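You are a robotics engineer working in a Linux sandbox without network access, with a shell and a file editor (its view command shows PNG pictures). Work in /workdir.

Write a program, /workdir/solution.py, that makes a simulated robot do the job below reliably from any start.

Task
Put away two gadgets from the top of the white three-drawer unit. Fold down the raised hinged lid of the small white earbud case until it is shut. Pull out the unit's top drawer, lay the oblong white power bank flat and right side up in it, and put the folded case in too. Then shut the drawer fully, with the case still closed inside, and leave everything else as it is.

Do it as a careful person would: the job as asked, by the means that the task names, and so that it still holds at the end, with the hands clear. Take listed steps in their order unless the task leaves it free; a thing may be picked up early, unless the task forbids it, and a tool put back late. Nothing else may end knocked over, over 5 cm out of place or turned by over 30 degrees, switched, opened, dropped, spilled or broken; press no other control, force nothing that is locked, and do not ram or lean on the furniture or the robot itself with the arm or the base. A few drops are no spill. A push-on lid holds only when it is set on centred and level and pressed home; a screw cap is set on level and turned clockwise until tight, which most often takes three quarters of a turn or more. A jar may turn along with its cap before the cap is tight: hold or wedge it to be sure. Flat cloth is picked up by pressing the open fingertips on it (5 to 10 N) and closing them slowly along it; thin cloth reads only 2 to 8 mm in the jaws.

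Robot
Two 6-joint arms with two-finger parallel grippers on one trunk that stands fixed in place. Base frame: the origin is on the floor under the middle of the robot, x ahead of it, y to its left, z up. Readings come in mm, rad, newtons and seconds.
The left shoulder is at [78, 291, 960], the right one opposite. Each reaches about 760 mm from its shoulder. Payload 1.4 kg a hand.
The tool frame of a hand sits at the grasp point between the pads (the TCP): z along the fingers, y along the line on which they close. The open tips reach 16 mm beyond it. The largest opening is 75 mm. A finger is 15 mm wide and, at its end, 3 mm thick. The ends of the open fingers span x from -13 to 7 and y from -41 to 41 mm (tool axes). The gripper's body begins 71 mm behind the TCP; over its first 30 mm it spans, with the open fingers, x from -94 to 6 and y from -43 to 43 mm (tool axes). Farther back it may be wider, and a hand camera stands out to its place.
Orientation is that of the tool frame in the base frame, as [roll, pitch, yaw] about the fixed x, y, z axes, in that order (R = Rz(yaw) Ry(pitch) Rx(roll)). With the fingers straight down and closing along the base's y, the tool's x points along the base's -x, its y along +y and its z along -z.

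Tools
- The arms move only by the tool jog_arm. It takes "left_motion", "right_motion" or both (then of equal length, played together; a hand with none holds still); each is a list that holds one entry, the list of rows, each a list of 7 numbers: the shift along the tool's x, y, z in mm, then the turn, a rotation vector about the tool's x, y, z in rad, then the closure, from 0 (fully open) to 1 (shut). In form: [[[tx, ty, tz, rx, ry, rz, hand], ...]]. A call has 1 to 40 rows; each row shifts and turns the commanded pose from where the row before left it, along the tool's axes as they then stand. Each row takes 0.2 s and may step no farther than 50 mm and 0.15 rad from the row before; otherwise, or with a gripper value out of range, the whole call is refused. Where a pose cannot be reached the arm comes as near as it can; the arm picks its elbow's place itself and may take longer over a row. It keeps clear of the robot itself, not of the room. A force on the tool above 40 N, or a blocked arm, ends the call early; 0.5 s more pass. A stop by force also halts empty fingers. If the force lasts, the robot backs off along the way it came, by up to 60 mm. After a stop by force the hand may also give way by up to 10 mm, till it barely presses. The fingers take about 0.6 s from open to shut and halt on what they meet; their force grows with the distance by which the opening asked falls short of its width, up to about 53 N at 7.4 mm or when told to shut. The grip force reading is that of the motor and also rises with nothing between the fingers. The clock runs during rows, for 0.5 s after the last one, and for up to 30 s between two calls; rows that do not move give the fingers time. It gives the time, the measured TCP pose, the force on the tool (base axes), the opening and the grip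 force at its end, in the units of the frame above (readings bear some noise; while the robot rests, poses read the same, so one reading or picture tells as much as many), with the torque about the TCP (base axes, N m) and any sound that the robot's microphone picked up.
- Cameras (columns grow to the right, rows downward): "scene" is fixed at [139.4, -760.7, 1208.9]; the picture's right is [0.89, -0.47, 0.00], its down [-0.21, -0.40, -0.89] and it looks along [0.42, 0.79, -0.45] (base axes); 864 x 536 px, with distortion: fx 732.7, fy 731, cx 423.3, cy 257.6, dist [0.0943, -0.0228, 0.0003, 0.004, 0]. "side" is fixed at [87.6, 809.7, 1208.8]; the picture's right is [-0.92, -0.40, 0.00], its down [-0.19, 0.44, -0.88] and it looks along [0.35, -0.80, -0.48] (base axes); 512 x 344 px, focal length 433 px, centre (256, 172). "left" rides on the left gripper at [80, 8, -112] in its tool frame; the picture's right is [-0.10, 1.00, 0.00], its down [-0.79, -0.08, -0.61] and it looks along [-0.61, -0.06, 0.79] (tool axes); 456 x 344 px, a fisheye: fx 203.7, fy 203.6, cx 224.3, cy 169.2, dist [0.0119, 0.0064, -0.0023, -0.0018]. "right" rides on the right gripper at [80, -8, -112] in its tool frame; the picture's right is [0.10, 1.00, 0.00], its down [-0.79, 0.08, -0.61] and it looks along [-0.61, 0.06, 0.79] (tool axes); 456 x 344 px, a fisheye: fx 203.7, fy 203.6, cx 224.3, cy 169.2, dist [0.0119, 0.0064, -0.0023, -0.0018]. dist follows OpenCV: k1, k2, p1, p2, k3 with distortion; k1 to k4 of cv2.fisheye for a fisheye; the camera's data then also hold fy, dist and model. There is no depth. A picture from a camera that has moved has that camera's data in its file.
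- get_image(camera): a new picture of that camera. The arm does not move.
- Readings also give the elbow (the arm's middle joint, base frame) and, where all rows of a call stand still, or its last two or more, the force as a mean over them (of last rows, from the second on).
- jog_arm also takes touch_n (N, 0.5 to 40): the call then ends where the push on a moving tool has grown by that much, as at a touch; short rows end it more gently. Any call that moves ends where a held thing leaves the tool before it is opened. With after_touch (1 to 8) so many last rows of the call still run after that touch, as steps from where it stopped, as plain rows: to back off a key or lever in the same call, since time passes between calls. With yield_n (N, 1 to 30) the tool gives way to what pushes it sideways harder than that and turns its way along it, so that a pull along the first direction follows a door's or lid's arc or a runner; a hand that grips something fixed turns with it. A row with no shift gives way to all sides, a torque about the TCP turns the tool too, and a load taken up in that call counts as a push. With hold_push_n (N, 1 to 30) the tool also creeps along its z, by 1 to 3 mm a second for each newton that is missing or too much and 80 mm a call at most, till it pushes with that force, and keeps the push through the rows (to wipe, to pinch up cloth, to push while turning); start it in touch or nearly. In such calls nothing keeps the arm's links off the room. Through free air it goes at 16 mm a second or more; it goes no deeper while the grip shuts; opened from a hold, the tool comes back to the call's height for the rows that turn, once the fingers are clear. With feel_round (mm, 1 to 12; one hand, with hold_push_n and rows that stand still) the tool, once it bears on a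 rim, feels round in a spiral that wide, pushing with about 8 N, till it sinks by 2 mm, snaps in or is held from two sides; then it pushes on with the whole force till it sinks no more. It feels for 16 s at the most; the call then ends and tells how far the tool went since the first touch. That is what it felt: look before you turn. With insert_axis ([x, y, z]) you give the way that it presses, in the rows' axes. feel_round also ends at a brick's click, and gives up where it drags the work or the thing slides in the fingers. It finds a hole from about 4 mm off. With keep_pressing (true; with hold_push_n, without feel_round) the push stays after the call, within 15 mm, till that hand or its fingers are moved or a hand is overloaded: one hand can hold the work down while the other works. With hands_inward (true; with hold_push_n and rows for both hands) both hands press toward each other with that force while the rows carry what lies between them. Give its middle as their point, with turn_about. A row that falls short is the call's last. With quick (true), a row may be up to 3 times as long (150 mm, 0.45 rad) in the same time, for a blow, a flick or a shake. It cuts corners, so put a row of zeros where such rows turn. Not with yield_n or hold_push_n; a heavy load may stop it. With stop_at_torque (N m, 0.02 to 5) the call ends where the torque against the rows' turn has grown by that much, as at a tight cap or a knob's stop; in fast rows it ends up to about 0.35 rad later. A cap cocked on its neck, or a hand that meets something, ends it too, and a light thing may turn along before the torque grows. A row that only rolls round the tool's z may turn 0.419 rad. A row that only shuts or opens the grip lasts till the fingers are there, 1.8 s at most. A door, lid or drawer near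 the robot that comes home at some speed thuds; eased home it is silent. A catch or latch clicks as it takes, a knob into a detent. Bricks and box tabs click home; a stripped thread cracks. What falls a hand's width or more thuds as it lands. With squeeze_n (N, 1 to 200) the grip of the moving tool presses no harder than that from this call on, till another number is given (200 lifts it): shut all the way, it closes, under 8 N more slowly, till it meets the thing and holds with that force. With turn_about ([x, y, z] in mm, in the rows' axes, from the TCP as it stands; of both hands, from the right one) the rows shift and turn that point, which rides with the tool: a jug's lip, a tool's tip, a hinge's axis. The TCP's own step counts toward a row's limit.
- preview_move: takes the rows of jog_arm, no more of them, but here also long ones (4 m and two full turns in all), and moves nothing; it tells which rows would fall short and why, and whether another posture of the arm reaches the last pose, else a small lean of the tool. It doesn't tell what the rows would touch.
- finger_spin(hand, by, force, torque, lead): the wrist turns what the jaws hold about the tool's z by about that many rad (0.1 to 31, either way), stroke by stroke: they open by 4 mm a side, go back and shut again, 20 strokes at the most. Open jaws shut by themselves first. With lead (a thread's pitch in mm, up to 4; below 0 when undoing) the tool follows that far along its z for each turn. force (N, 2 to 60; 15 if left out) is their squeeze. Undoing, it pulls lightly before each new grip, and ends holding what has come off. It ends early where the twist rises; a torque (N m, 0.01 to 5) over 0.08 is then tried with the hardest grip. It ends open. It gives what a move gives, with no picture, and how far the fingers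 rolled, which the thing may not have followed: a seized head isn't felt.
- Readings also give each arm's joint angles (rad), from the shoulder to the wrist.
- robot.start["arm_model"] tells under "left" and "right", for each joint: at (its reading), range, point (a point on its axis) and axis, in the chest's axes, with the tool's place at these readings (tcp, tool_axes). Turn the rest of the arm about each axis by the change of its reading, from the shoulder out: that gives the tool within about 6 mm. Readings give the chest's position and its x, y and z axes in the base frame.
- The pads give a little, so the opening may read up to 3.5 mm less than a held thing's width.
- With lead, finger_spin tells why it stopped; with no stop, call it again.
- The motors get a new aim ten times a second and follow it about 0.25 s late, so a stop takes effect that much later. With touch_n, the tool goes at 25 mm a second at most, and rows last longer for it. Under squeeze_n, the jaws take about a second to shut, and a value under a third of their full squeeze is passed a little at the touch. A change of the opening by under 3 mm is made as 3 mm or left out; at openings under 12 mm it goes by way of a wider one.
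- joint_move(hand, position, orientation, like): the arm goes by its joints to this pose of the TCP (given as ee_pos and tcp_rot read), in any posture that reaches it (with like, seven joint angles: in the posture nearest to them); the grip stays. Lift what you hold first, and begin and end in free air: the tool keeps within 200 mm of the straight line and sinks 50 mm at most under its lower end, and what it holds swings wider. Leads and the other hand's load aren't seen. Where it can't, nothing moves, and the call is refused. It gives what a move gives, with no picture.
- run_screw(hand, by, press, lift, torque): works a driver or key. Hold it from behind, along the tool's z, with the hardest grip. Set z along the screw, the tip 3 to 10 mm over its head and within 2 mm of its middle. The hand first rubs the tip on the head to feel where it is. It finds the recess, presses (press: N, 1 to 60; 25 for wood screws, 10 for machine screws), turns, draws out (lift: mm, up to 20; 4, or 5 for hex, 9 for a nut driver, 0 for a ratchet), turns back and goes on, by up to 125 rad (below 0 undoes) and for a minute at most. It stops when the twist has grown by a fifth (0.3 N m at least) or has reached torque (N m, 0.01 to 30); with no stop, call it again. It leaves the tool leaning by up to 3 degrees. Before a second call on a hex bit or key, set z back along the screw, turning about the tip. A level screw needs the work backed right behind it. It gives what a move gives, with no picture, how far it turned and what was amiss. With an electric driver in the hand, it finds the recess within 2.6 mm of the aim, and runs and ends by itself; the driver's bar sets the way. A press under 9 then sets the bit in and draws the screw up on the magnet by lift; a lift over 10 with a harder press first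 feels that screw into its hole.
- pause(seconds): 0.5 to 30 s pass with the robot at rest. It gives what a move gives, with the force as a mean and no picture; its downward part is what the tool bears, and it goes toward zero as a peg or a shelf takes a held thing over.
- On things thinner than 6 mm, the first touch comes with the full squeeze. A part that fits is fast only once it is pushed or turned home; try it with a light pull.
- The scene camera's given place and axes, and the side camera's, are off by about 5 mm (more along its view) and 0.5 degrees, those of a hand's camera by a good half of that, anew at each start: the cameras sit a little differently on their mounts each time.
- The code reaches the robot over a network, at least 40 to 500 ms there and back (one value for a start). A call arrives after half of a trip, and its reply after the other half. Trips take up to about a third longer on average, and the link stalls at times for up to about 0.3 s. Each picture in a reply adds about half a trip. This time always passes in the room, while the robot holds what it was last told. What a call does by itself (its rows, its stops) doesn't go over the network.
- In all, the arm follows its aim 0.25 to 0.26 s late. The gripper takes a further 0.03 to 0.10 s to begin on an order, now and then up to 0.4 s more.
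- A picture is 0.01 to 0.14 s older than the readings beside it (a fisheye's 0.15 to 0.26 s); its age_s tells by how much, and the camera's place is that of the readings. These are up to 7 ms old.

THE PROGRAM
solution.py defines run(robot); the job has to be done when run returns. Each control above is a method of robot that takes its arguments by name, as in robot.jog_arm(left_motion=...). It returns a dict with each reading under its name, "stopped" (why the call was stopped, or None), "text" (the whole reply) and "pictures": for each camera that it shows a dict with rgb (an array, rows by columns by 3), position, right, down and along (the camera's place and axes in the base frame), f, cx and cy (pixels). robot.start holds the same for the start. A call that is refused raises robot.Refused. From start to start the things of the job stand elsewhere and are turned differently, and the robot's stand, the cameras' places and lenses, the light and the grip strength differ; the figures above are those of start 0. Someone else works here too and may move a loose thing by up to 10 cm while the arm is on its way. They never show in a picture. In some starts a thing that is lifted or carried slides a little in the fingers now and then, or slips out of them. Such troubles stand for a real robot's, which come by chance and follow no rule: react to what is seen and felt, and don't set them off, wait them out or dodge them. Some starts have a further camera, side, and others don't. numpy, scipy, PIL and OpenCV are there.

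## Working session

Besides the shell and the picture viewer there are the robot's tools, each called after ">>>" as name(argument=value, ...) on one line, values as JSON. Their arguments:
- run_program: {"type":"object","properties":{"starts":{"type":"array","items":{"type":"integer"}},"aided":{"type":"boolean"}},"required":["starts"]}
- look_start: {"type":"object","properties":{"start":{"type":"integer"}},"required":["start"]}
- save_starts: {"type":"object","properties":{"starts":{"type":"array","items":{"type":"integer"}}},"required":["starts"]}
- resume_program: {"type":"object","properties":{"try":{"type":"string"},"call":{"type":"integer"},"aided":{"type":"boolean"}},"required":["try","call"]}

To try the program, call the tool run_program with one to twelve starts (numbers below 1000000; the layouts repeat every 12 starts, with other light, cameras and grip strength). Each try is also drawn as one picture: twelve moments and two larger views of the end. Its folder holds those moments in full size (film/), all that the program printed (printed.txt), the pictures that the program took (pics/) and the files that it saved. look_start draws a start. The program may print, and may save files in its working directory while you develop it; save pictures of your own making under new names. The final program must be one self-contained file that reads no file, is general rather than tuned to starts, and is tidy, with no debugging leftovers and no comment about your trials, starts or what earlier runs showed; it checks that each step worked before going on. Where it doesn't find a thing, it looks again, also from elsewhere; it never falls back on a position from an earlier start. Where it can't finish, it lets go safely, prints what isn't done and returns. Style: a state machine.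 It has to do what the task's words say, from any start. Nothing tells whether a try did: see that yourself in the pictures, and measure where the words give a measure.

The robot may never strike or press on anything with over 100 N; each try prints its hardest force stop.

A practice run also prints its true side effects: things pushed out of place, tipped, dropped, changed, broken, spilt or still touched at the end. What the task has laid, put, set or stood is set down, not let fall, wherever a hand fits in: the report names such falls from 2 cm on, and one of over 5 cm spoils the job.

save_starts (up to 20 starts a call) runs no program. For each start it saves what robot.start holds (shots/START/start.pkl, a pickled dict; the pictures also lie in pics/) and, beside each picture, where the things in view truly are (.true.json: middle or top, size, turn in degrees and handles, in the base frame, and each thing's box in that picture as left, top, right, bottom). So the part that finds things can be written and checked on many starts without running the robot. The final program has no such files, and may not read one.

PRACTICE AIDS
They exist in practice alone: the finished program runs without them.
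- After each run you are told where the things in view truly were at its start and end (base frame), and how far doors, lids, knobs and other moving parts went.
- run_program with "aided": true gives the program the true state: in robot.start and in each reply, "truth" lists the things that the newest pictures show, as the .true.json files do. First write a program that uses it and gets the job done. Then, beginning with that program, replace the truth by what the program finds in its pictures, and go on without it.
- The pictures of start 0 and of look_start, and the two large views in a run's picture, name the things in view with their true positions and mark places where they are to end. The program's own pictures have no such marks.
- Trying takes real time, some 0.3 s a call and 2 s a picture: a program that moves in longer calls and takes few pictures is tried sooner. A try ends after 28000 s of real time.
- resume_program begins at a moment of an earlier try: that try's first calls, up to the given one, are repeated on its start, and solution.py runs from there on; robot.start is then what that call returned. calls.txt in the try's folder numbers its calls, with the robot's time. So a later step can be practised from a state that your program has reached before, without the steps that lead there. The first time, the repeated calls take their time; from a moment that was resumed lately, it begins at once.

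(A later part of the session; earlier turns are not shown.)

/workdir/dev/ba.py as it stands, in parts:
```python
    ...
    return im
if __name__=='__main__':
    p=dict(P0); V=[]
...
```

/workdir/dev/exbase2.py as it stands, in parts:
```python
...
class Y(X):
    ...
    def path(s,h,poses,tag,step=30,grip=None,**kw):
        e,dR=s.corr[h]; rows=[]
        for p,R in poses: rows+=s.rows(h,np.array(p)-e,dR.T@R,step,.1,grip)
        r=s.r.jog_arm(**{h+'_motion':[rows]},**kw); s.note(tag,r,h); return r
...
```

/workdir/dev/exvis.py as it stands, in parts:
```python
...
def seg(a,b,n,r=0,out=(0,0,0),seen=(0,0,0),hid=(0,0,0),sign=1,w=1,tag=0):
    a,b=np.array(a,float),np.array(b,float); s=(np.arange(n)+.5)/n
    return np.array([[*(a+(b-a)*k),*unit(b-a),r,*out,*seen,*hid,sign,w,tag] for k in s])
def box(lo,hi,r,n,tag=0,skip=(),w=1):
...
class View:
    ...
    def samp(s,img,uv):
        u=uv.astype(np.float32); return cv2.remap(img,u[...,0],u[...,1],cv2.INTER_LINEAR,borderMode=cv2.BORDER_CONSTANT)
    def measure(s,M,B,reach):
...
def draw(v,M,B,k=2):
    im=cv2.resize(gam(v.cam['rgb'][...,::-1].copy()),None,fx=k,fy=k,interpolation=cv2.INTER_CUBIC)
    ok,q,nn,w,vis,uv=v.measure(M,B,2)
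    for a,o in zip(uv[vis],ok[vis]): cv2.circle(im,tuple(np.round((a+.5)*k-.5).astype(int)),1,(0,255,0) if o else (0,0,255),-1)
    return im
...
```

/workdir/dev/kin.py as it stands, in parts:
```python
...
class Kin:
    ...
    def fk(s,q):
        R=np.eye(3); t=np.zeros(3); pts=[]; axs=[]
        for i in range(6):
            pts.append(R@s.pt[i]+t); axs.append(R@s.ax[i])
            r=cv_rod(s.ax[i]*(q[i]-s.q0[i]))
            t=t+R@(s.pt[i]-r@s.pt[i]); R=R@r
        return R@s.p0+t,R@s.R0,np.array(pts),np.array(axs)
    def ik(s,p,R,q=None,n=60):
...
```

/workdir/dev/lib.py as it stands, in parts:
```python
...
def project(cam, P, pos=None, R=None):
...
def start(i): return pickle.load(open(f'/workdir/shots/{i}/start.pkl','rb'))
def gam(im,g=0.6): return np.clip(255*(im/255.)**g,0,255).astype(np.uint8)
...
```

>>> run_program(starts=[0], aided=true)

```text
start 0: the program ran to its end; ended at 34 s after 42 calls; force stops 0; side effects: none; picture: runs/004_start0/film.png
truly, at the start (base frame, mm): earbud case lid middle [619.0, -40.0, 741.0], turned to 100.0 degrees (shut 0.0, open 100.0); white unit top drawer middle [625.0, 31.0, 531.0], slid to 12.0 (shut 0.0, open 240.0); white power bank middle [600.0, 80.0, 707.0], turned -90.0 degrees; white unit top drawer top [688.0, 35.0, 464.0], turned -86.0 degrees; earbud case middle [590.0, -40.0, 709.0], turned -90.0 degrees; microphone arm lower link middle [671.0, -210.0, 990.0], turned to -0.0 degrees (shut -10.0, open 25.0)
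truly, at the end (base frame, mm): earbud case lid middle [588.0, -39.0, 721.0], turned to -0.0 degrees (shut 0.0, open 100.0); white unit top drawer middle [625.0, 31.0, 531.0], slid to 12.0 (shut 0.0, open 240.0); white power bank middle [600.0, 80.0, 707.0], turned -90.0 degrees; white unit top drawer top [688.0, 35.0, 464.0], turned -86.0 degrees; earbud case middle [588.0, -39.0, 709.0], turned -95.0 degrees; microphone arm swivel middle [665.0, -209.0, 788.0], turned to 0.0 degrees (shut -50.0, open 35.0); white gaming headset middle [735.0, -98.0, 783.0], turned -90.0 degrees; microphone arm lower link middle [671.0, -210.0, 990.0], turned to -0.0 degrees (shut -10.0, open 25.0); headset cable middle [768.0, 83.0, 705.0]; microphone cable to the interface middle [772.0, -243.0, 758.0]; audio interface dim key middle [772.0, -307.0, 788.0], slid to -0.0 (shut 0.0, open 2.0); audio interface low cut key middle [805.0, -305.0, 796.0], slid to -0.0 (shut 0.0, open 2.0); audio interface mute key middle [773.0, -340.0, 788.0], slid to -0.0 (shut 0.0, open 2.0); audio interface phantom key middle [838.0, -304.0, 803.0], slid to -0.0 (shut 0.0, open 2.0); audio interface mono key middle [806.0, -338.0, 796.0], slid to -0.0 (shut 0.0, open 2.0); audio interface pad middle [840.0, -337.0, 803.0], slid to -0.0 (shut 0.0, open 2.0)
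truly, parts that move: earbud case lid turns from 0 (shut) to 100 (open) degrees: 100 at the start, -0 to 100 on the way, -0 at the end; white unit top drawer slides from 0 (shut) to 240 (open) mm: 12 at the start, 12 to 12 on the way, 12 at the end; microphone arm lower link turns from -10 (shut) to 25 (open) degrees: -0 at the start, -0 to -0 on the way, -0 at the end; microphone arm swivel turns from -50 (shut) to 35 (open) degrees: 0 at the start, 0 to 0 on the way, 0 at the end; audio interface dim key slides from 0 (shut) to 2 (open) mm: -0 at the start, -0 to -0 on the way, -0 at the end; audio interface mute key slides from 0 (shut) to 2 (open) mm: -0 at the start, -0 to -0 on the way, -0 at the end; audio interface low cut key slides from 0 (shut) to 2 (open) mm: -0 at the start, -0 to -0 on the way, -0 at the end; audio interface mono key slides from 0 (shut) to 2 (open) mm: -0 at the start, -0 to -0 on the way, -0 at the end
 709.0], -90.0, 0)}
   tip [-3.9 -2.2 26.9]
lid0 right t 21.0 p [592.6 -34.  758. ] err [ 6.4 -0.9  5.6] rot [ 0.2 -1.  -0.4] F [5.6, 3.2, 0.4] op 22.5 0.1 stop None pics []
   TRUTH lid0 {'case lid': -0.0, 'p drawer': 12.0, 'wer bank': ([600.0, 80.0, 707.0], -90.0, 0), 'bud case': ([592.0, -38.0, 709.0], -90.0, 0)}
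   tip [-2.3 -0.9 26.7]
press right t 22.5 p [593.3 -34.7 757.1] err [ 7.1 -1.6  8.7] rot [ 0.2 -1.1 -0.5] F [-2.9, -1.6, 2.6] op 22.5 0.1 stop None pics []
   TRUTH press {'case lid': -0.0, 'p drawer': 12.0, 'wer bank': ([600.0, 80.0, 707.0], -90.0, 0), 'bud case': ([592.0, -38.0, 709.0], -90.0, 0)}
   tip [-1.6 -1.6 25.9] None
press right t 23.7 p [593.  -33.6 757.2] err [ 6.8 -0.5 12.8] rot [ 0.3 -1.3 -0.4] F [0.8, -0.7, 3.3] op 22.5 0.2 stop None pics []
   TRUTH press {'case lid': -0.0, 'p drawer': 12.0, 'wer bank': ([600.0, 80.0, 707.0], -90.0, 0), 'bud case': ([593.0, -38.0, 709.0], -90.0, 0)}
   tip [-1.8 -0.4 26. ] None
press right t 25.0 p [594.5 -32.5 757.2] err [ 8.3  0.6 16.8] rot [ 0.6 -1.9 -0.4] F [-1.9, -2.1, 1.7] op 22.5 0.5 stop None pics []
   TRUTH press {'case lid': -0.0, 'p drawer': 12.0, 'wer bank': ([600.0, 80.0, 707.0], -90.0, 0), 'bud case': ([594.0, -37.0, 709.0], -90.0, 0)}
   tip [-0.1  0.8 26. ] None
press right t 26.2 p [595.7 -31.6 756.6] err [ 9.5  1.5 20.2] rot [ 0.8 -2.3 -0.4] F [-2.0, -2.2, 5.6] op 22.5 0.0 stop None pics []
   TRUTH press {'case lid': -0.0, 'p drawer': 12.0, 'wer bank': ([600.0, 80.0, 707.0], -90.0, 0), 'bud case': ([596.0, -36.0, 709.0], -90.0, 0)}
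   tip [ 1.2  1.7 25.5] None
up right t 28.4 p [577.4 -36.3 795.2] err [ 1.2 -3.2 -7.2] rot [-0.3  0.1 -0.2] F [5.9, 2.0, -1.6] op 22.5 0.0 stop None pics []
grip right t 30.0 p [574.8 -36.7 793.1] err [-1.4 -3.6 -9.3] rot [-0.4  0.6 -0.3] F [2.9, 1.0, -1.1] op 74.8 0.1 stop None pics []
pause right t 31.1 p [574.8 -36.6 793.2] err [-1.4 -3.5 -9.2] rot [-0.4  0.6 -0.3] F [3.1, 1.8, -2.6] op 74.8 0.2 stop None pics []
   LOOK up rot [-1.5  5.2 -0.2] err [ -3.3 -12.6 -16.8] frac 0.79
   TRUTH up {'case lid': -0.0, 'p drawer': 12.0, 'wer bank': ([600.0, 80.0, 707.0], -90.0, 0), 'bud case': ([588.0, -39.0, 709.0], -95.0, 0)}
up2 right t 33.1 p [533.1 -30.3 832.5] err [-0.2 -2.9 -4.3] rot [-0.7 -0.1 -0.2] F [2.7, 0.7, -1.0] op 74.8 0.1 stop None pics []
pause right t 34.2 p [533.2 -30.4 832.5] err [-0.1 -3.  -4.3] rot [-0.7 -0.1 -0.2] F [-1.2, -0.3, -0.7] op 74.8 0.1 stop None pics []
   LOOK up2 rot [-1.5  5.2 -0.8] err [ -4.5 -13.3  -9.5] frac 0.78
```

```bash
cd /workdir; head -32 runs/004_start0/printed.txt | sed 's/.p drawer.*bud case.:/ /' | cut -c1-190; cat > dev/sheet.py <<'EOF'
import sys,glob; sys.path.insert(0,'/workdir/dev')
from lib import *
def sheet(run,cam,idx=None,cols=4,k=1.2,out='/workdir/view/a.png'):
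    fs=sorted(glob.glob(f'/workdir/runs/{run}*/pics/*_{cam}.png'))
    if idx: fs=[fs[i] for i in idx]
    ims=[]
    for f in fs:
        im=gam(cv2.imread(f))
        if f.endswith(('left.png','right.png')): im=im[::-1,::-1][60:,30:430]
        im=cv2.resize(im,None,fx=k,fy=k,interpolation=cv2.INTER_CUBIC); cv2.putText(im,f.split('/')[-1][:-4],(5,15),0,.5,(0,255,255)); ims.append(im)
    while len(ims)%cols: ims.append(ims[0]*0)
    cv2.imwrite(out,np.vstack([np.hstack(ims[i:i+cols]) for i in range(0,len(ims),cols)]))
if __name__=='__main__':
    a=sys.argv; sheet(a[1],a[2],eval(a[3]) if len(a)>3 else None,int(a[4]) if len(a)>4 else 4,float(a[5]) if len(a)>5 else 1.2)
EOF
python3 dev/sheet.py 004 right "[1,3,4,5,6,7,-2,-1]"
```

```text
<class 'list'> [{'name': 'earbud case lid', 'centre': [619.0, -40.0, 741.0], 'handles': [[624.0, -40.0, 763.0]], 'moves': 'turns', 'axis': [0.0, 1.0, 0.0], 'pivot': [613.0, -40.0, 718.0], 'n
park left t 1.4 p [329.7 259.8 963.1] err [-0.3 -0.2  3.1] rot [ 0.3 -0.7  0.2] F [0.2, -1.6, 3.4] op 75.0 0.1 stop None pics []
a right t 3.8 p [466.3 -59.5 864.5] err [-3.7  0.5  4.5] rot [ 0.2  0.2 -0.1] F [-4.2, -2.6, 0.5] op 75.0 0.0 stop None pics []
b right t 5.5 p [600.1 -38.5 804.7] err [0.1 1.5 4.7] rot [0.2 0.1 0.3] F [-5.6, -1.8, 2.5] op 75.0 0.0 stop None pics []
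pause right t 6.6 p [600.2 -38.3 805. ] err [0.2 1.7 5. ] rot [0.3 0.1 0.3] F [-5.9, -2.4, 0.9] op 75.0 0.0 stop None pics []
   LOOK b rot [-3.3  4.2  1.2] err [ -4.2   2.2 -10.8] frac 0.39
c right t 8.2 p [616.1 -41.4 799.9] err [1.9 0.8 4.1] rot [-0.2 -0.2  0.3] F [0.8, 0.6, 0.8] op 22.5 0.1 stop None pics []
pause right t 9.3 p [616.1 -41.5 799.8] err [1.9 0.7 4. ] rot [-0.2 -0.2  0.3] F [1.9, 2.1, 0.0] op 22.5 0.0 stop None pics []
   LOOK c rot [-4.4  4.7  0.8] err [ 7.8 14.8 -9.4] frac 0.46
d right t 10.6 p [627.4 -54.  794.9] err [-0.6  0.8  4.6] rot [-0.4 -0.  -0.5] F [-5.8, -2.4, 2.4] op 22.5 0.0 stop None pics []
pause right t 11.7 p [627.6 -54.1 795.1] err [-0.4  0.7  4.8] rot [-0.4 -0.1 -0.5] F [-4.9, -2.6, 1.6] op 22.5 0.0 stop None pics []
   LOOK d rot [-1.3  5.1 -0.7] err [-10.7  -6.9 -14.8] frac 0.63
   TRUTH d {'case lid': 100.0,   ([590.0, -40.0, 709.0], -90.0, 0)}
lid80 right t 14.7 p [625.5 -35.6 782.1] err [ 3.  -2.5 -2.7] rot [ 0.2 -0.2 -0.2] F [8.7, 3.3, -0.8] op 22.5 0.3 stop None pics []
   TRUTH lid80 {'case lid': 90.6,   ([590.0, -40.0, 709.0], -90.0, 0)}
   tip [30.4 -2.4 50.8]
lid50 right t 16.9 p [599.5 -37.3 766.8] err [-0.8 -4.2 -9.3] rot [-0.5  1.   0. ] F [7.0, 2.1, -1.2] op 22.5 0.0 stop None pics []
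   TRUTH lid50 {'case lid': 48.9,   ([590.0, -40.0, 709.0], -90.0, 0)}
   tip [ 4.  -4.3 35.3]
lid20 right t 19.1 p [591.3 -35.3 758.3] err [ 2.2 -2.2 -4.8] rot [-0.1  0.1 -0.1] F [6.2, 2.9, -1.6] op 22.5 0.2 stop None pics []
   TRUTH lid20 {'case lid': -0.0,   ([590.0, -39.0, 709.0], -90.0, 0)}
   tip [-3.9 -2.2 26.9]
lid0 right t 21.0 p [592.6 -34.  758. ] err [ 6.4 -0.9  5.6] rot [ 0.2 -1.  -0.4] F [5.6, 3.2, 0.4] op 22.5 0.1 stop None pics []
   TRUTH lid0 {'case lid': -0.0,   ([592.0, -38.0, 709.0], -90.0, 0)}
   tip [-2.3 -0.9 26.7]
press right t 22.5 p [593.3 -34.7 757.1] err [ 7.1 -1.6  8.7] rot [ 0.2 -1.1 -0.5] F [-2.9, -1.6, 2.6] op 22.5 0.1 stop None pics []
   TRUTH press {'case lid': -0.0,   ([592.0, -38.0, 709.0], -90.0, 0)}
   tip [-1.6 -1.6 25.9] None
press right t 23.7 p [593.  -33.6 757.2] err [ 6.8 -0.5 12.8] rot [ 0.3 -1.3 -0.4] F [0.8, -0.7, 3.3] op 22.5 0.2 stop None pics []
   TRUTH press {'case lid': -0.0,   ([593.0, -38.0, 709.0], -90.0, 0)}
   tip [-1.8 -0.4 26. ] None
press right t 25.0 p [594.5 -32.5 757.2] err [ 8.3  0.6 16.8] rot [ 0.6 -1.9 -0.4] F [-1.9, -2.1, 1.7] op 22.5 0.5 stop None pics []
```

View /workdir/view/a.png

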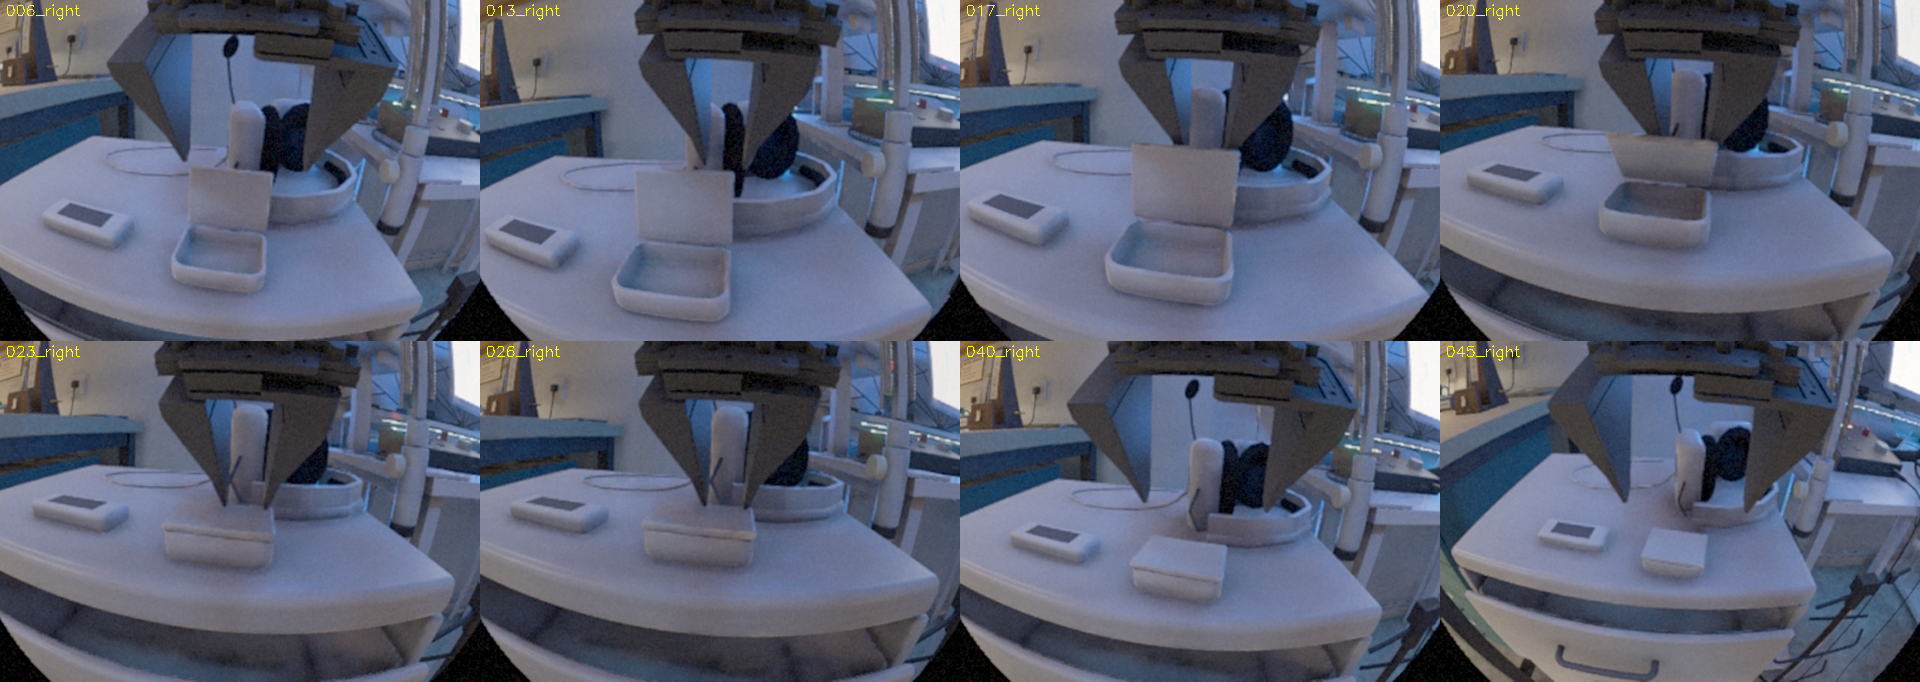

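```bash
cd /workdir/dev; cat > t5.py <<'EOF'
from lib import *; from kin import *
import sys,glob
np.set_printoptions(precision=1,suppress=True,linewidth=170,sign=' ')
for run in sys.argv[1:]:
    st,log=pickle.load(open(glob.glob(f'../runs/{run}*/log.pkl')[0],'rb'))
    K={h:Kin(start(0),h) for h in('left','right')}; prev={h:np.array(st[h+'_joint angles'])[[0,1,3,4,5,6]] for h in K}
    for tag,h,r,c in log:
        if c is None or tag in('pause','zero'): continue
        q=np.array(r[h+'_joint angles'])[[0,1,3,4,5,6]]; qc,e=K[h].ik(c[0],c[1],q)
        p,R,_,_=K[h].fk(q)
        print(f'{tag:6s}{h[0]}','dq',' '.join(f'{v:5.0f}' for v in 1000*(qc-prev[h])),' lag',' '.join(f'{v:4.0f}' for v in 1000*(qc-q)),'fk',p-r[h+'_ee_pos'],round(e,1)); prev[h]=qc
EOF
python3 t5.py 003 004
```

```text
a     l dq    13   346   -59  -469    44  -162  lag    3    8   -5   -7    2   -3 fk [ 0.1  0.1 -0. ] 0.0
b     l dq    -3   320  -311  -178    49   -16  lag    0    9    0  -17    7   -6 fk [ 0.4 -0.1  0.1] 0.0
c     l dq    42   111   -44  -315    92     1  lag    4   10   -4  -12    2   -2 fk [ 0.1  0.8 -0.7] 0.0
d     l dq   148   218  -323   -30   282   199  lag    3   16  -25    7    9    6 fk [-0.2  0.2 -1.2] 0.0
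e     l dq  -356    37  -158   480  -979 -1390  lag   -3    4   13   -2   -2   -3 fk [ 0.2 -0.9 -0.6] 0.0
f     l dq   267  -321   652  -141   543   432  lag    4  -15    7    1    5    6 fk [-0.4 -0.1 -0.5] 0.0
g     l dq    47   165    91  -304  -186  -405  lag    4   12    1   -1   -5   -2 fk [-0.   0.1 -0.5] 0.0
h     l dq   -13     4   -64   134   246  1482  lag   -2    9  -14   18    8   10 fk [-0.1  0.4 -0.2] 0.0
shut  l dq    -0     0    -0     0    -0     0  lag    1    9  -11   15    5    3 fk [ 0.3  0.  -0. ] 0.0
shut  l dq     0     0     0     0     0     0  lag    1    9  -11   15    5    3 fk [ 0.3  0.   0.1] 0.0
park  l dq  -336    31    58  -104    -7  -332  lag   -4   10    1   -1   -7   -7 fk [ 0.4 -0.  -0.3] 0.0
a     r dq  -160   447  -129  -686   235  -204  lag   -3   14   -3  -12    5   -5 fk [ 0.3  0.3  0.1] 0.0
b     r dq   -51   378  -324  -344   107  -124  lag    0    4   10  -14    7    2 fk [-0.1 -0.4 -0.7] 0.0
c     r dq   -18    -2    67  -152    -9    13  lag   -1   -1   17  -12   -0    7 fk [ 0.1  0.5 -0.3] 0.0
d     r dq   -38    24   -13   -37   -41   -25  lag   -6    6    8  -16  -13   -4 fk [ 0.2  0.7  0.4] 0.0
lid80 r dq    51    46   -70    39    57   -18  lag    5  -11    9    5    1   -0 fk [-0.2  0.4 -0.2] 0.0
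lid50 r dq    21   -63   164   -95    14    16  lag    7  -19   10   -8    6    4 fk [ 0.4 -0.   0.2] 0.0
lid20 r dq    11    -7    74   -64     8     9  lag    4  -16   12    2    2    2 fk [-0.   0.8 -0.1] 0.0
lid0  r dq     3    16    17   -33     2     2  lag    4   -0   16    5   -7    5 fk [ 0.4  0.5  0.3] 0.0
press r dq    -0     9    -1    -9    -0    -0  lag    7    7   13    1   -5    5 fk [ 0.3 -0.1  0. ] 0.0
press r dq    -0    10    -1    -9    -0    -0  lag    4   17   10   -5   -7    5 fk [-0.1  0.  -0.3] 0.0
press r dq    -0    10    -1    -9    -0    -0  lag    4   23    8    3   -7    5 fk [ 0.2  0.  -0.2] 0.0
press r dq    -0    10    -1    -8    -0    -0  lag    4   29    7    6   -8    3 fk [ 0.4 -0.2 -0.2] 0.0
up    r dq    10  -177    50   130     7     8  lag    6  -15    0   11   -1    2 fk [ 0.3  0.   0.5] 0.0
grip  r dq    -0    -0     0    -0    -0    -0  lag    4  -15   -5    5   -1   -1 fk [ 0.   0.1  0. ] 0.0
up2   r dq     6   -12  -261   553  -124   101  lag    1   -4   -8    8  -11    1 fk [ 0.5  0.3  0.5] 0.0
```

```bash
cd /workdir/dev; cat > t6.py <<'EOF'
from lib import *; from kin import *
def spheres(K,q,side,op=75):
    p,R,pts,axs=K.fk(q); o=op/2
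    T=[(80,8*side,-112,20),(45,8*side,-112,10),(-44,0,-125,36),(-44,0,-175,34)]
    for s in(-1,1): T+=[(0,s*(o+2),12,4),(-1,s*(o+11),-35,9),(-3,s*(o+12),-62,10),(-45,s*(o+8),-40,9),(-85,s*(o+10),-68,10),(-80,s*32,-88,15),(-8,s*32,-88,15)]
    T=np.array(T,float); C=list(T[:,:3]@R.T+p); r=list(T[:,3])
    out=(pts[4]-(p+R@[-44,0,-166])); out/=np.linalg.norm(out)
    C+=[pts[4]+22*out,pts[3]]; r+=[38,42]
    f=pts[3]-pts[2]; up=np.cross(f/np.linalg.norm(f),axs[2])
    for k in(.25,.5,.75): C.append(pts[2]+f*k+up*45*(1-k)); r.append(36)
    C.append(pts[2]+up*15); r.append(65)
    return np.array(C),np.array(r)
ims=[]
for i,c,h,box in[(4,'scene','left',(330,0,760,330)),(5,'scene','right',(130,20,560,350)),(20,'scene','right',None),(10,'scene','right',(60,0,490,330))]:
    s=start(i); cam=s['pictures'][c]; K=Kin(s,h); C,r=spheres(K,K.q0,1 if h=='left' else -1)
    uv=project(cam,C); 
    if box is None: m=uv.mean(0).astype(int); box=(max(0,m[0]-240),0,max(0,m[0]-240)+430,330)
    im=cv2.resize(gam(cam['rgb'][box[1]:box[3],box[0]:box[2],::-1].copy(),.5),None,fx=1.8,fy=1.8,interpolation=cv2.INTER_CUBIC)
    for u,P,rr in zip(uv,C,r): cv2.circle(im,tuple(((u-box[:2])*1.8).astype(int)),int(1.8*rr*cam['f']/((P-cam['position'])@cam['along'])),(0,255,0),1)
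    ims.append(im)
cv2.imwrite('../view/a.png',np.vstack([np.hstack(ims[:2]),np.hstack(ims[2:])]))
# mean hand picture, to read the finger outline from
import os
ids=[int(d) for d in os.listdir('../shots') if os.path.exists(f'../shots/{d}/start.pkl')]
o=[]
for h in('left','right'):
    m=np.mean([start(i)['pictures'][h]['rgb'][...,::-1] for i in ids],0)[130:290,90:370]
    m=cv2.resize(gam(m,.5),None,fx=3.4,fy=3.4,interpolation=cv2.INTER_CUBIC)
    s=start(0); cam=s['pictures'][h]; p=np.array(s[h+'_ee_pos']); R=Rot.from_euler('xyz',s[h+'_tcp_rot']).as_matrix()
    for sy in(-1,1):
        for P in([7,37.5,16],[-13,37.5,16],[0,37.5,0],[7,37.5,-50],[7,57,-50],[-94,37.5,-71]):
            u=project(cam,R@(np.array(P)*[1,sy,1])+p)[0]; cv2.circle(m,tuple(((u-[90,130]+.5)*3.4).astype(int)),2,(0,255,255),-1)
    o.append(m)
cv2.imwrite('../view/b.png',np.hstack(o))
EOF
python3 t6.py
```

```text
(no output)
```

View /workdir/view/a.png

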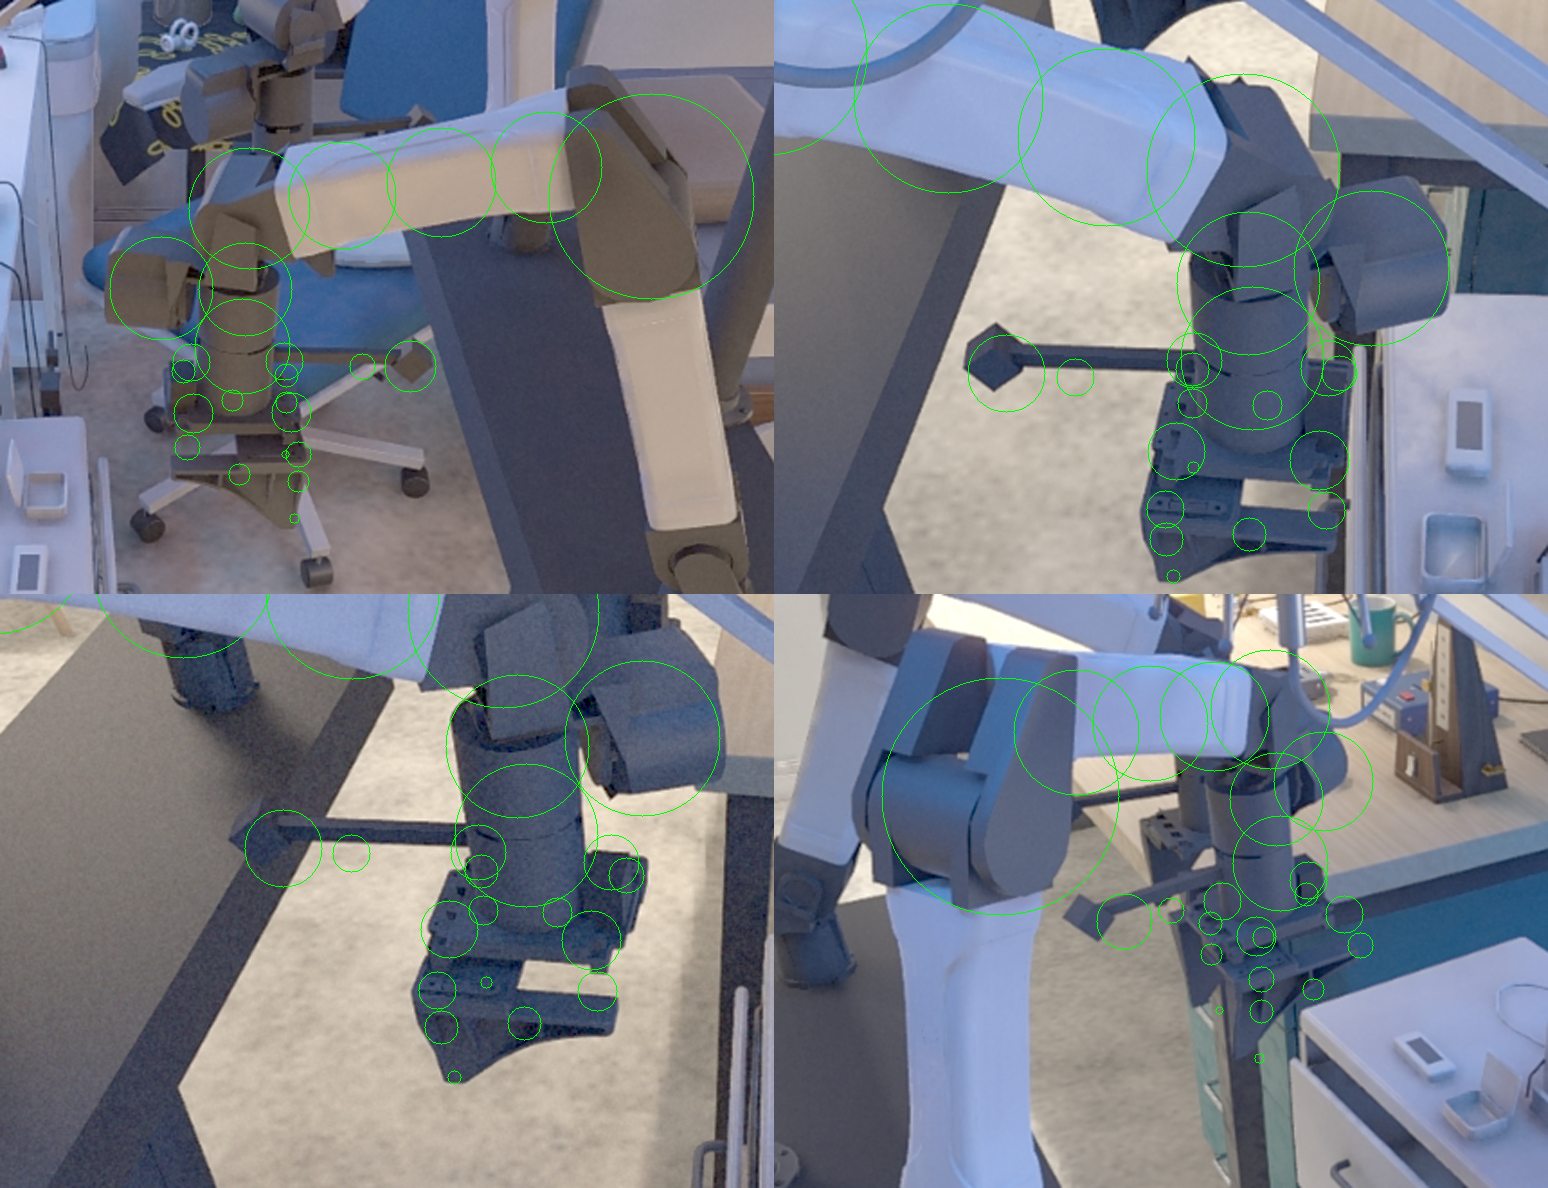

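View /workdir/view/b.png

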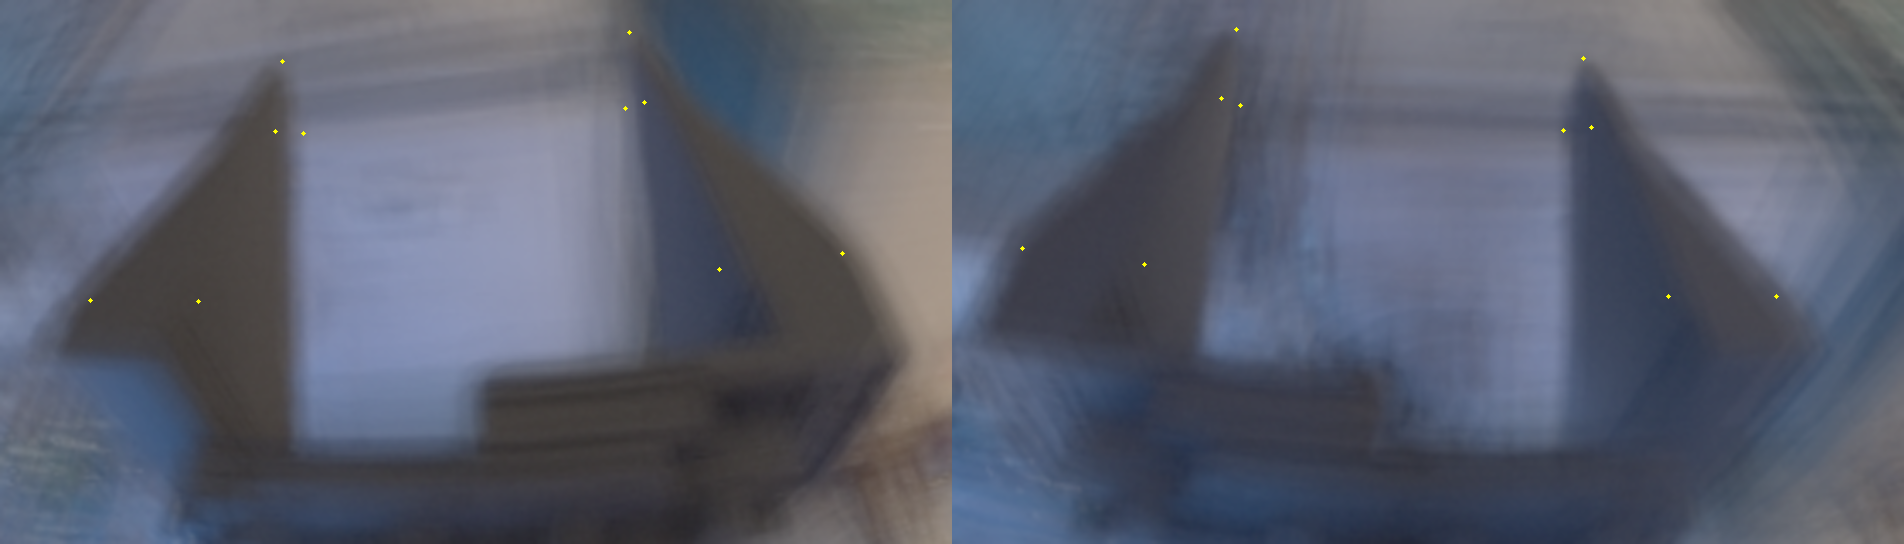

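```bash
cd /workdir/dev; cat > fing.py <<'EOF'
from lib import *; from edges import *
import os
np.set_printoptions(precision=1,suppress=True,linewidth=170)
ZB=[13,0,-15,-30,-42]; ZO=[13,0,-15,-30,-45,-62]
f0=np.array([1,-9,-19,-32,-48, 3,6.5,11,17,21,22, 7.])
def fmodel(f,o=37.5):
    m=[]
    for s in(-1,1):
        for i in range(len(ZB)-1): m.append(seg((f[i],s*o,ZB[i]),(f[i+1],s*o,ZB[i+1]),5,0,(0,-s,0),sign=-1))
        for i in range(len(ZO)-1): m.append(seg((f[11],s*(o+f[5+i]),ZO[i]),(f[11],s*(o+f[6+i]),ZO[i+1]),5,0,(0,s,0),sign=-1))
    return np.vstack(m)
if __name__=='__main__':
    V=[]
    for i in [int(d) for d in os.listdir('../shots') if os.path.exists(f'../shots/{d}/start.pkl')]:
        s=start(i)
        for h in('left','right'):
            v=View(s['pictures'][h]); p=np.array(s[h+'_ee_pos']); R=Rot.from_euler('xyz',s[h+'_tcp_rot']).as_matrix()
            v.pos=R.T@(v.pos-p); v.R=R.T@v.R; v.name=(i,h); V.append(v)
    print(np.array([v.pos for v in V[:6]]))
    f=f0.copy(); sig=np.r_[[2.2]*3,[.004]*3]
    for v in V:
        M=fmodel(f); _,_,nn,_,vis,uv=v.measure(M,[],3); P=M[:,:3]
        g=cv2.GaussianBlur(v.g,(0,0),1.5); gx=cv2.Sobel(g,-1,1,0)/8; gy=cv2.Sobel(g,-1,0,1)/8; m=np.hypot(gx,gy)+.03
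        a=np.arange(-6,6.1,1); T=np.array([[i,j,k] for i in a for j in a for k in a])
        uv=v.uv((P[None]-T[:,None]).reshape(-1,3)).reshape(len(T),-1,2)
        sc=(np.maximum(v.samp(gx/m,uv)*nn[:,0]+v.samp(gy/m,uv)*nn[:,1],0)**2).mean(1)-.0005*(T**2).sum(1); v.d[:3]=T[sc.argmax()]
    for reach in[5,4,4,3,3,3,2,2,2,2]:
        n=len(f); H=np.eye(n)/9.; g=np.zeros(n); H[11,11]=1e4; keep=[]; M=fmodel(f); Md=[fmodel(f+.05*e) for e in np.eye(n)]
        for v in V:
            ok,q,nn,w,vis,uv=v.measure(M,[],reach)
            F=lambda M_,d:((v.uv(M_[ok,:3],d)-q[ok])*nn[ok]).sum(1)
            r=F(M,v.d); W=w[ok]/(1+(r/(.3*reach))**2)/.5
            Jp=np.array([(F(m,v.d)-r)/.05 for m in Md]).T; Jc=np.array([(F(M,v.d+e*sig*1e-2)-r)/1e-2 for e in np.eye(6)]).T
            A=Jc.T@(W[:,None]*Jc)+np.eye(6); b=Jc.T@(W*r)+v.d/sig; C=Jc.T@(W[:,None]*Jp); Ai=np.linalg.inv(A)
            H+=Jp.T@(W[:,None]*Jp)-C.T@Ai@C; g+=Jp.T@(W*r)-C.T@Ai@b; keep.append((Ai,b,C)); v.frac=(np.abs(r)<.8).sum()/len(M); v.sd=np.sqrt(np.diag(Ai))[:3]*2.2
        dp=-np.linalg.solve(H,g); f+=dp
        for v,(Ai,b,C) in zip(V,keep): v.d=v.d-Ai@(b+C@dp)*sig
    D=np.array([v.d[:3] for v in V]); print(f); print('mean',D.mean(0),'sd',D.std(0),'max',np.abs(D).max(0),'post',V[0].sd, np.sort([v.frac for v in V])[:10]); print([(v.name,v.d[:3]) for v in V if v.name[0]==0])
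    from ba import draw
    ims=[draw(v,fmodel(f),[],3)[390:800,270:1100] for v in V[:4]]
    cv2.imwrite('../view/a.png',np.vstack([np.hstack(ims[:2]),np.hstack(ims[2:])]))
EOF
python3 fing.py
```

```text
[[  80.1    8.4 -110.6]
 [  79.7   -8.  -110.7]
 [  80.4    8.  -110.3]
 [  79.5   -7.4 -110.7]
 [  80.2    7.3 -110. ]
 [  80.4   -7.7 -110.4]]
[ -8.2 -18.9 -28.6 -38.7 -47.4   2.2   4.2   7.8  14.3  20.9  22.7   7. ]
mean [-0.2  0.4  0.9] sd [2.1 1.6 2.4] max [5.5 4.  6.2] post [0.3 0.6 0.7] [0.4 0.4 0.4 0.5 0.5 0.5 0.5 0.5 0.5 0.5]
[((0, 'left'), array([ 1.5,  2.1, -1.4])), ((0, 'right'), array([ 3.3,  2. , -2.3]))]
```

View /workdir/view/a.png

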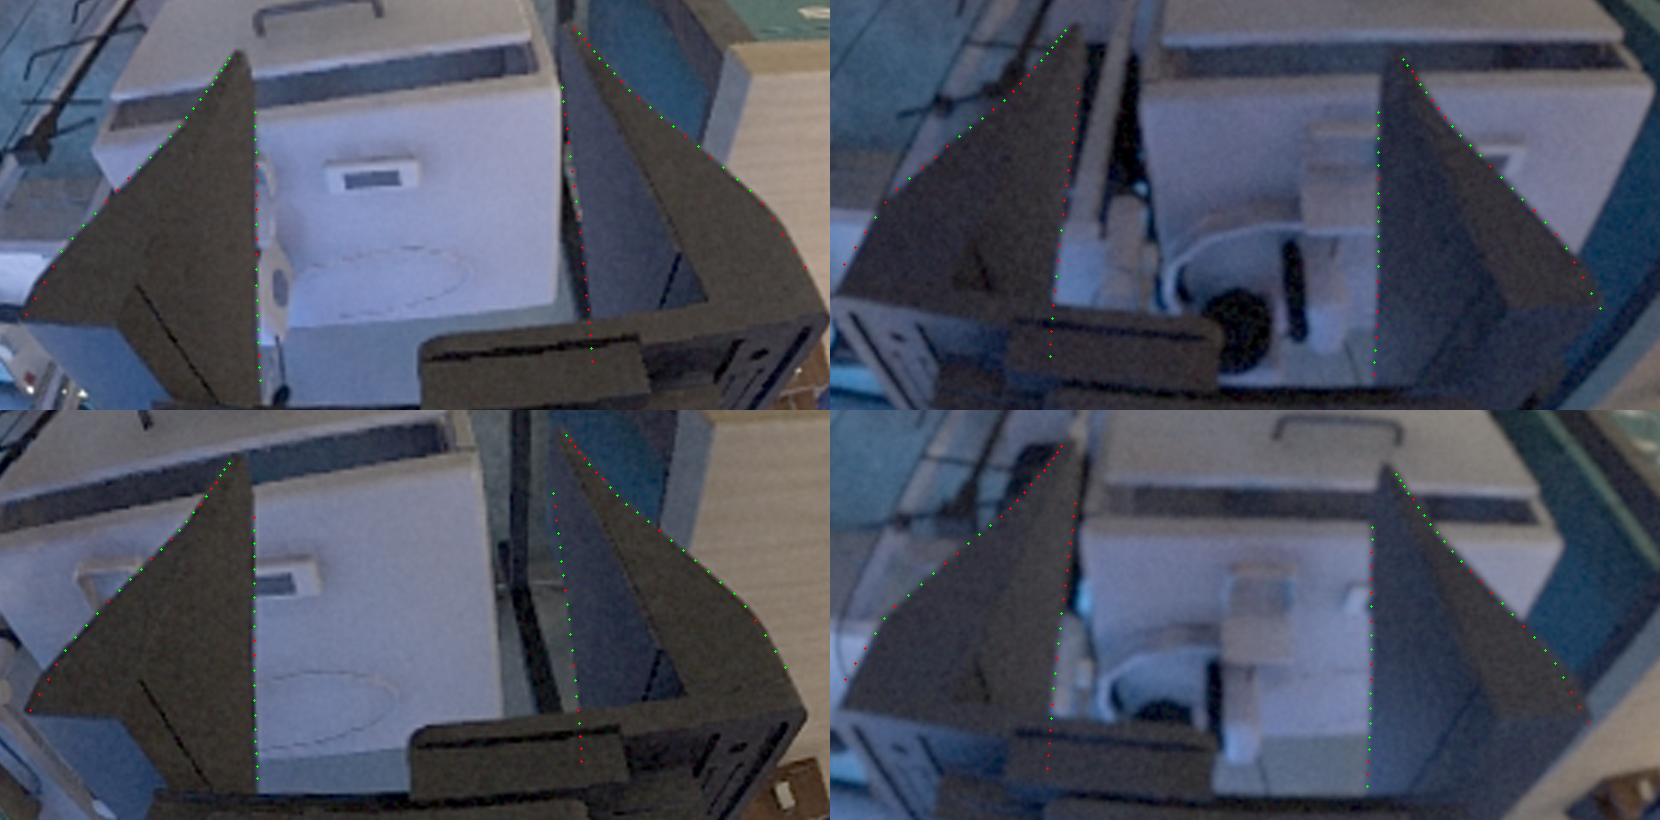

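```bash
cd /workdir; python3 - <<'EOF'
import sys; sys.path.insert(0,'/workdir/dev')
from lib import *
ims=[]
for i,c in [(1,'scene'),(3,'scene'),(5,'scene'),(10,'scene')]:
    cam=start(i)['pictures'][c]; im=gam(cam['rgb'][...,::-1].copy(),.45)
    lo,hi=np.array([-80,-430,812.]),np.array([160,430,860.])
    for k in range(3):
        for a in(0,1):
            for b in(0,1):
                P=np.zeros((30,3)); P[:,k]=np.linspace(lo[k],hi[k],30); P[:,(k+1)%3]=(lo,hi)[a][(k+1)%3]; P[:,(k+2)%3]=(lo,hi)[b][(k+2)%3]
                for u in project(cam,P[(P-cam['position'])@cam['along']>100]):
                    if abs(u).max()<2000: cv2.circle(im,tuple(u.round().astype(int)),1,(0,255,0),-1)
    ims.append(im)
cv2.imwrite('view/a.png',np.vstack([np.hstack(ims[:2]),np.hstack(ims[2:])]))
EOF
```

```text
(no output)
```

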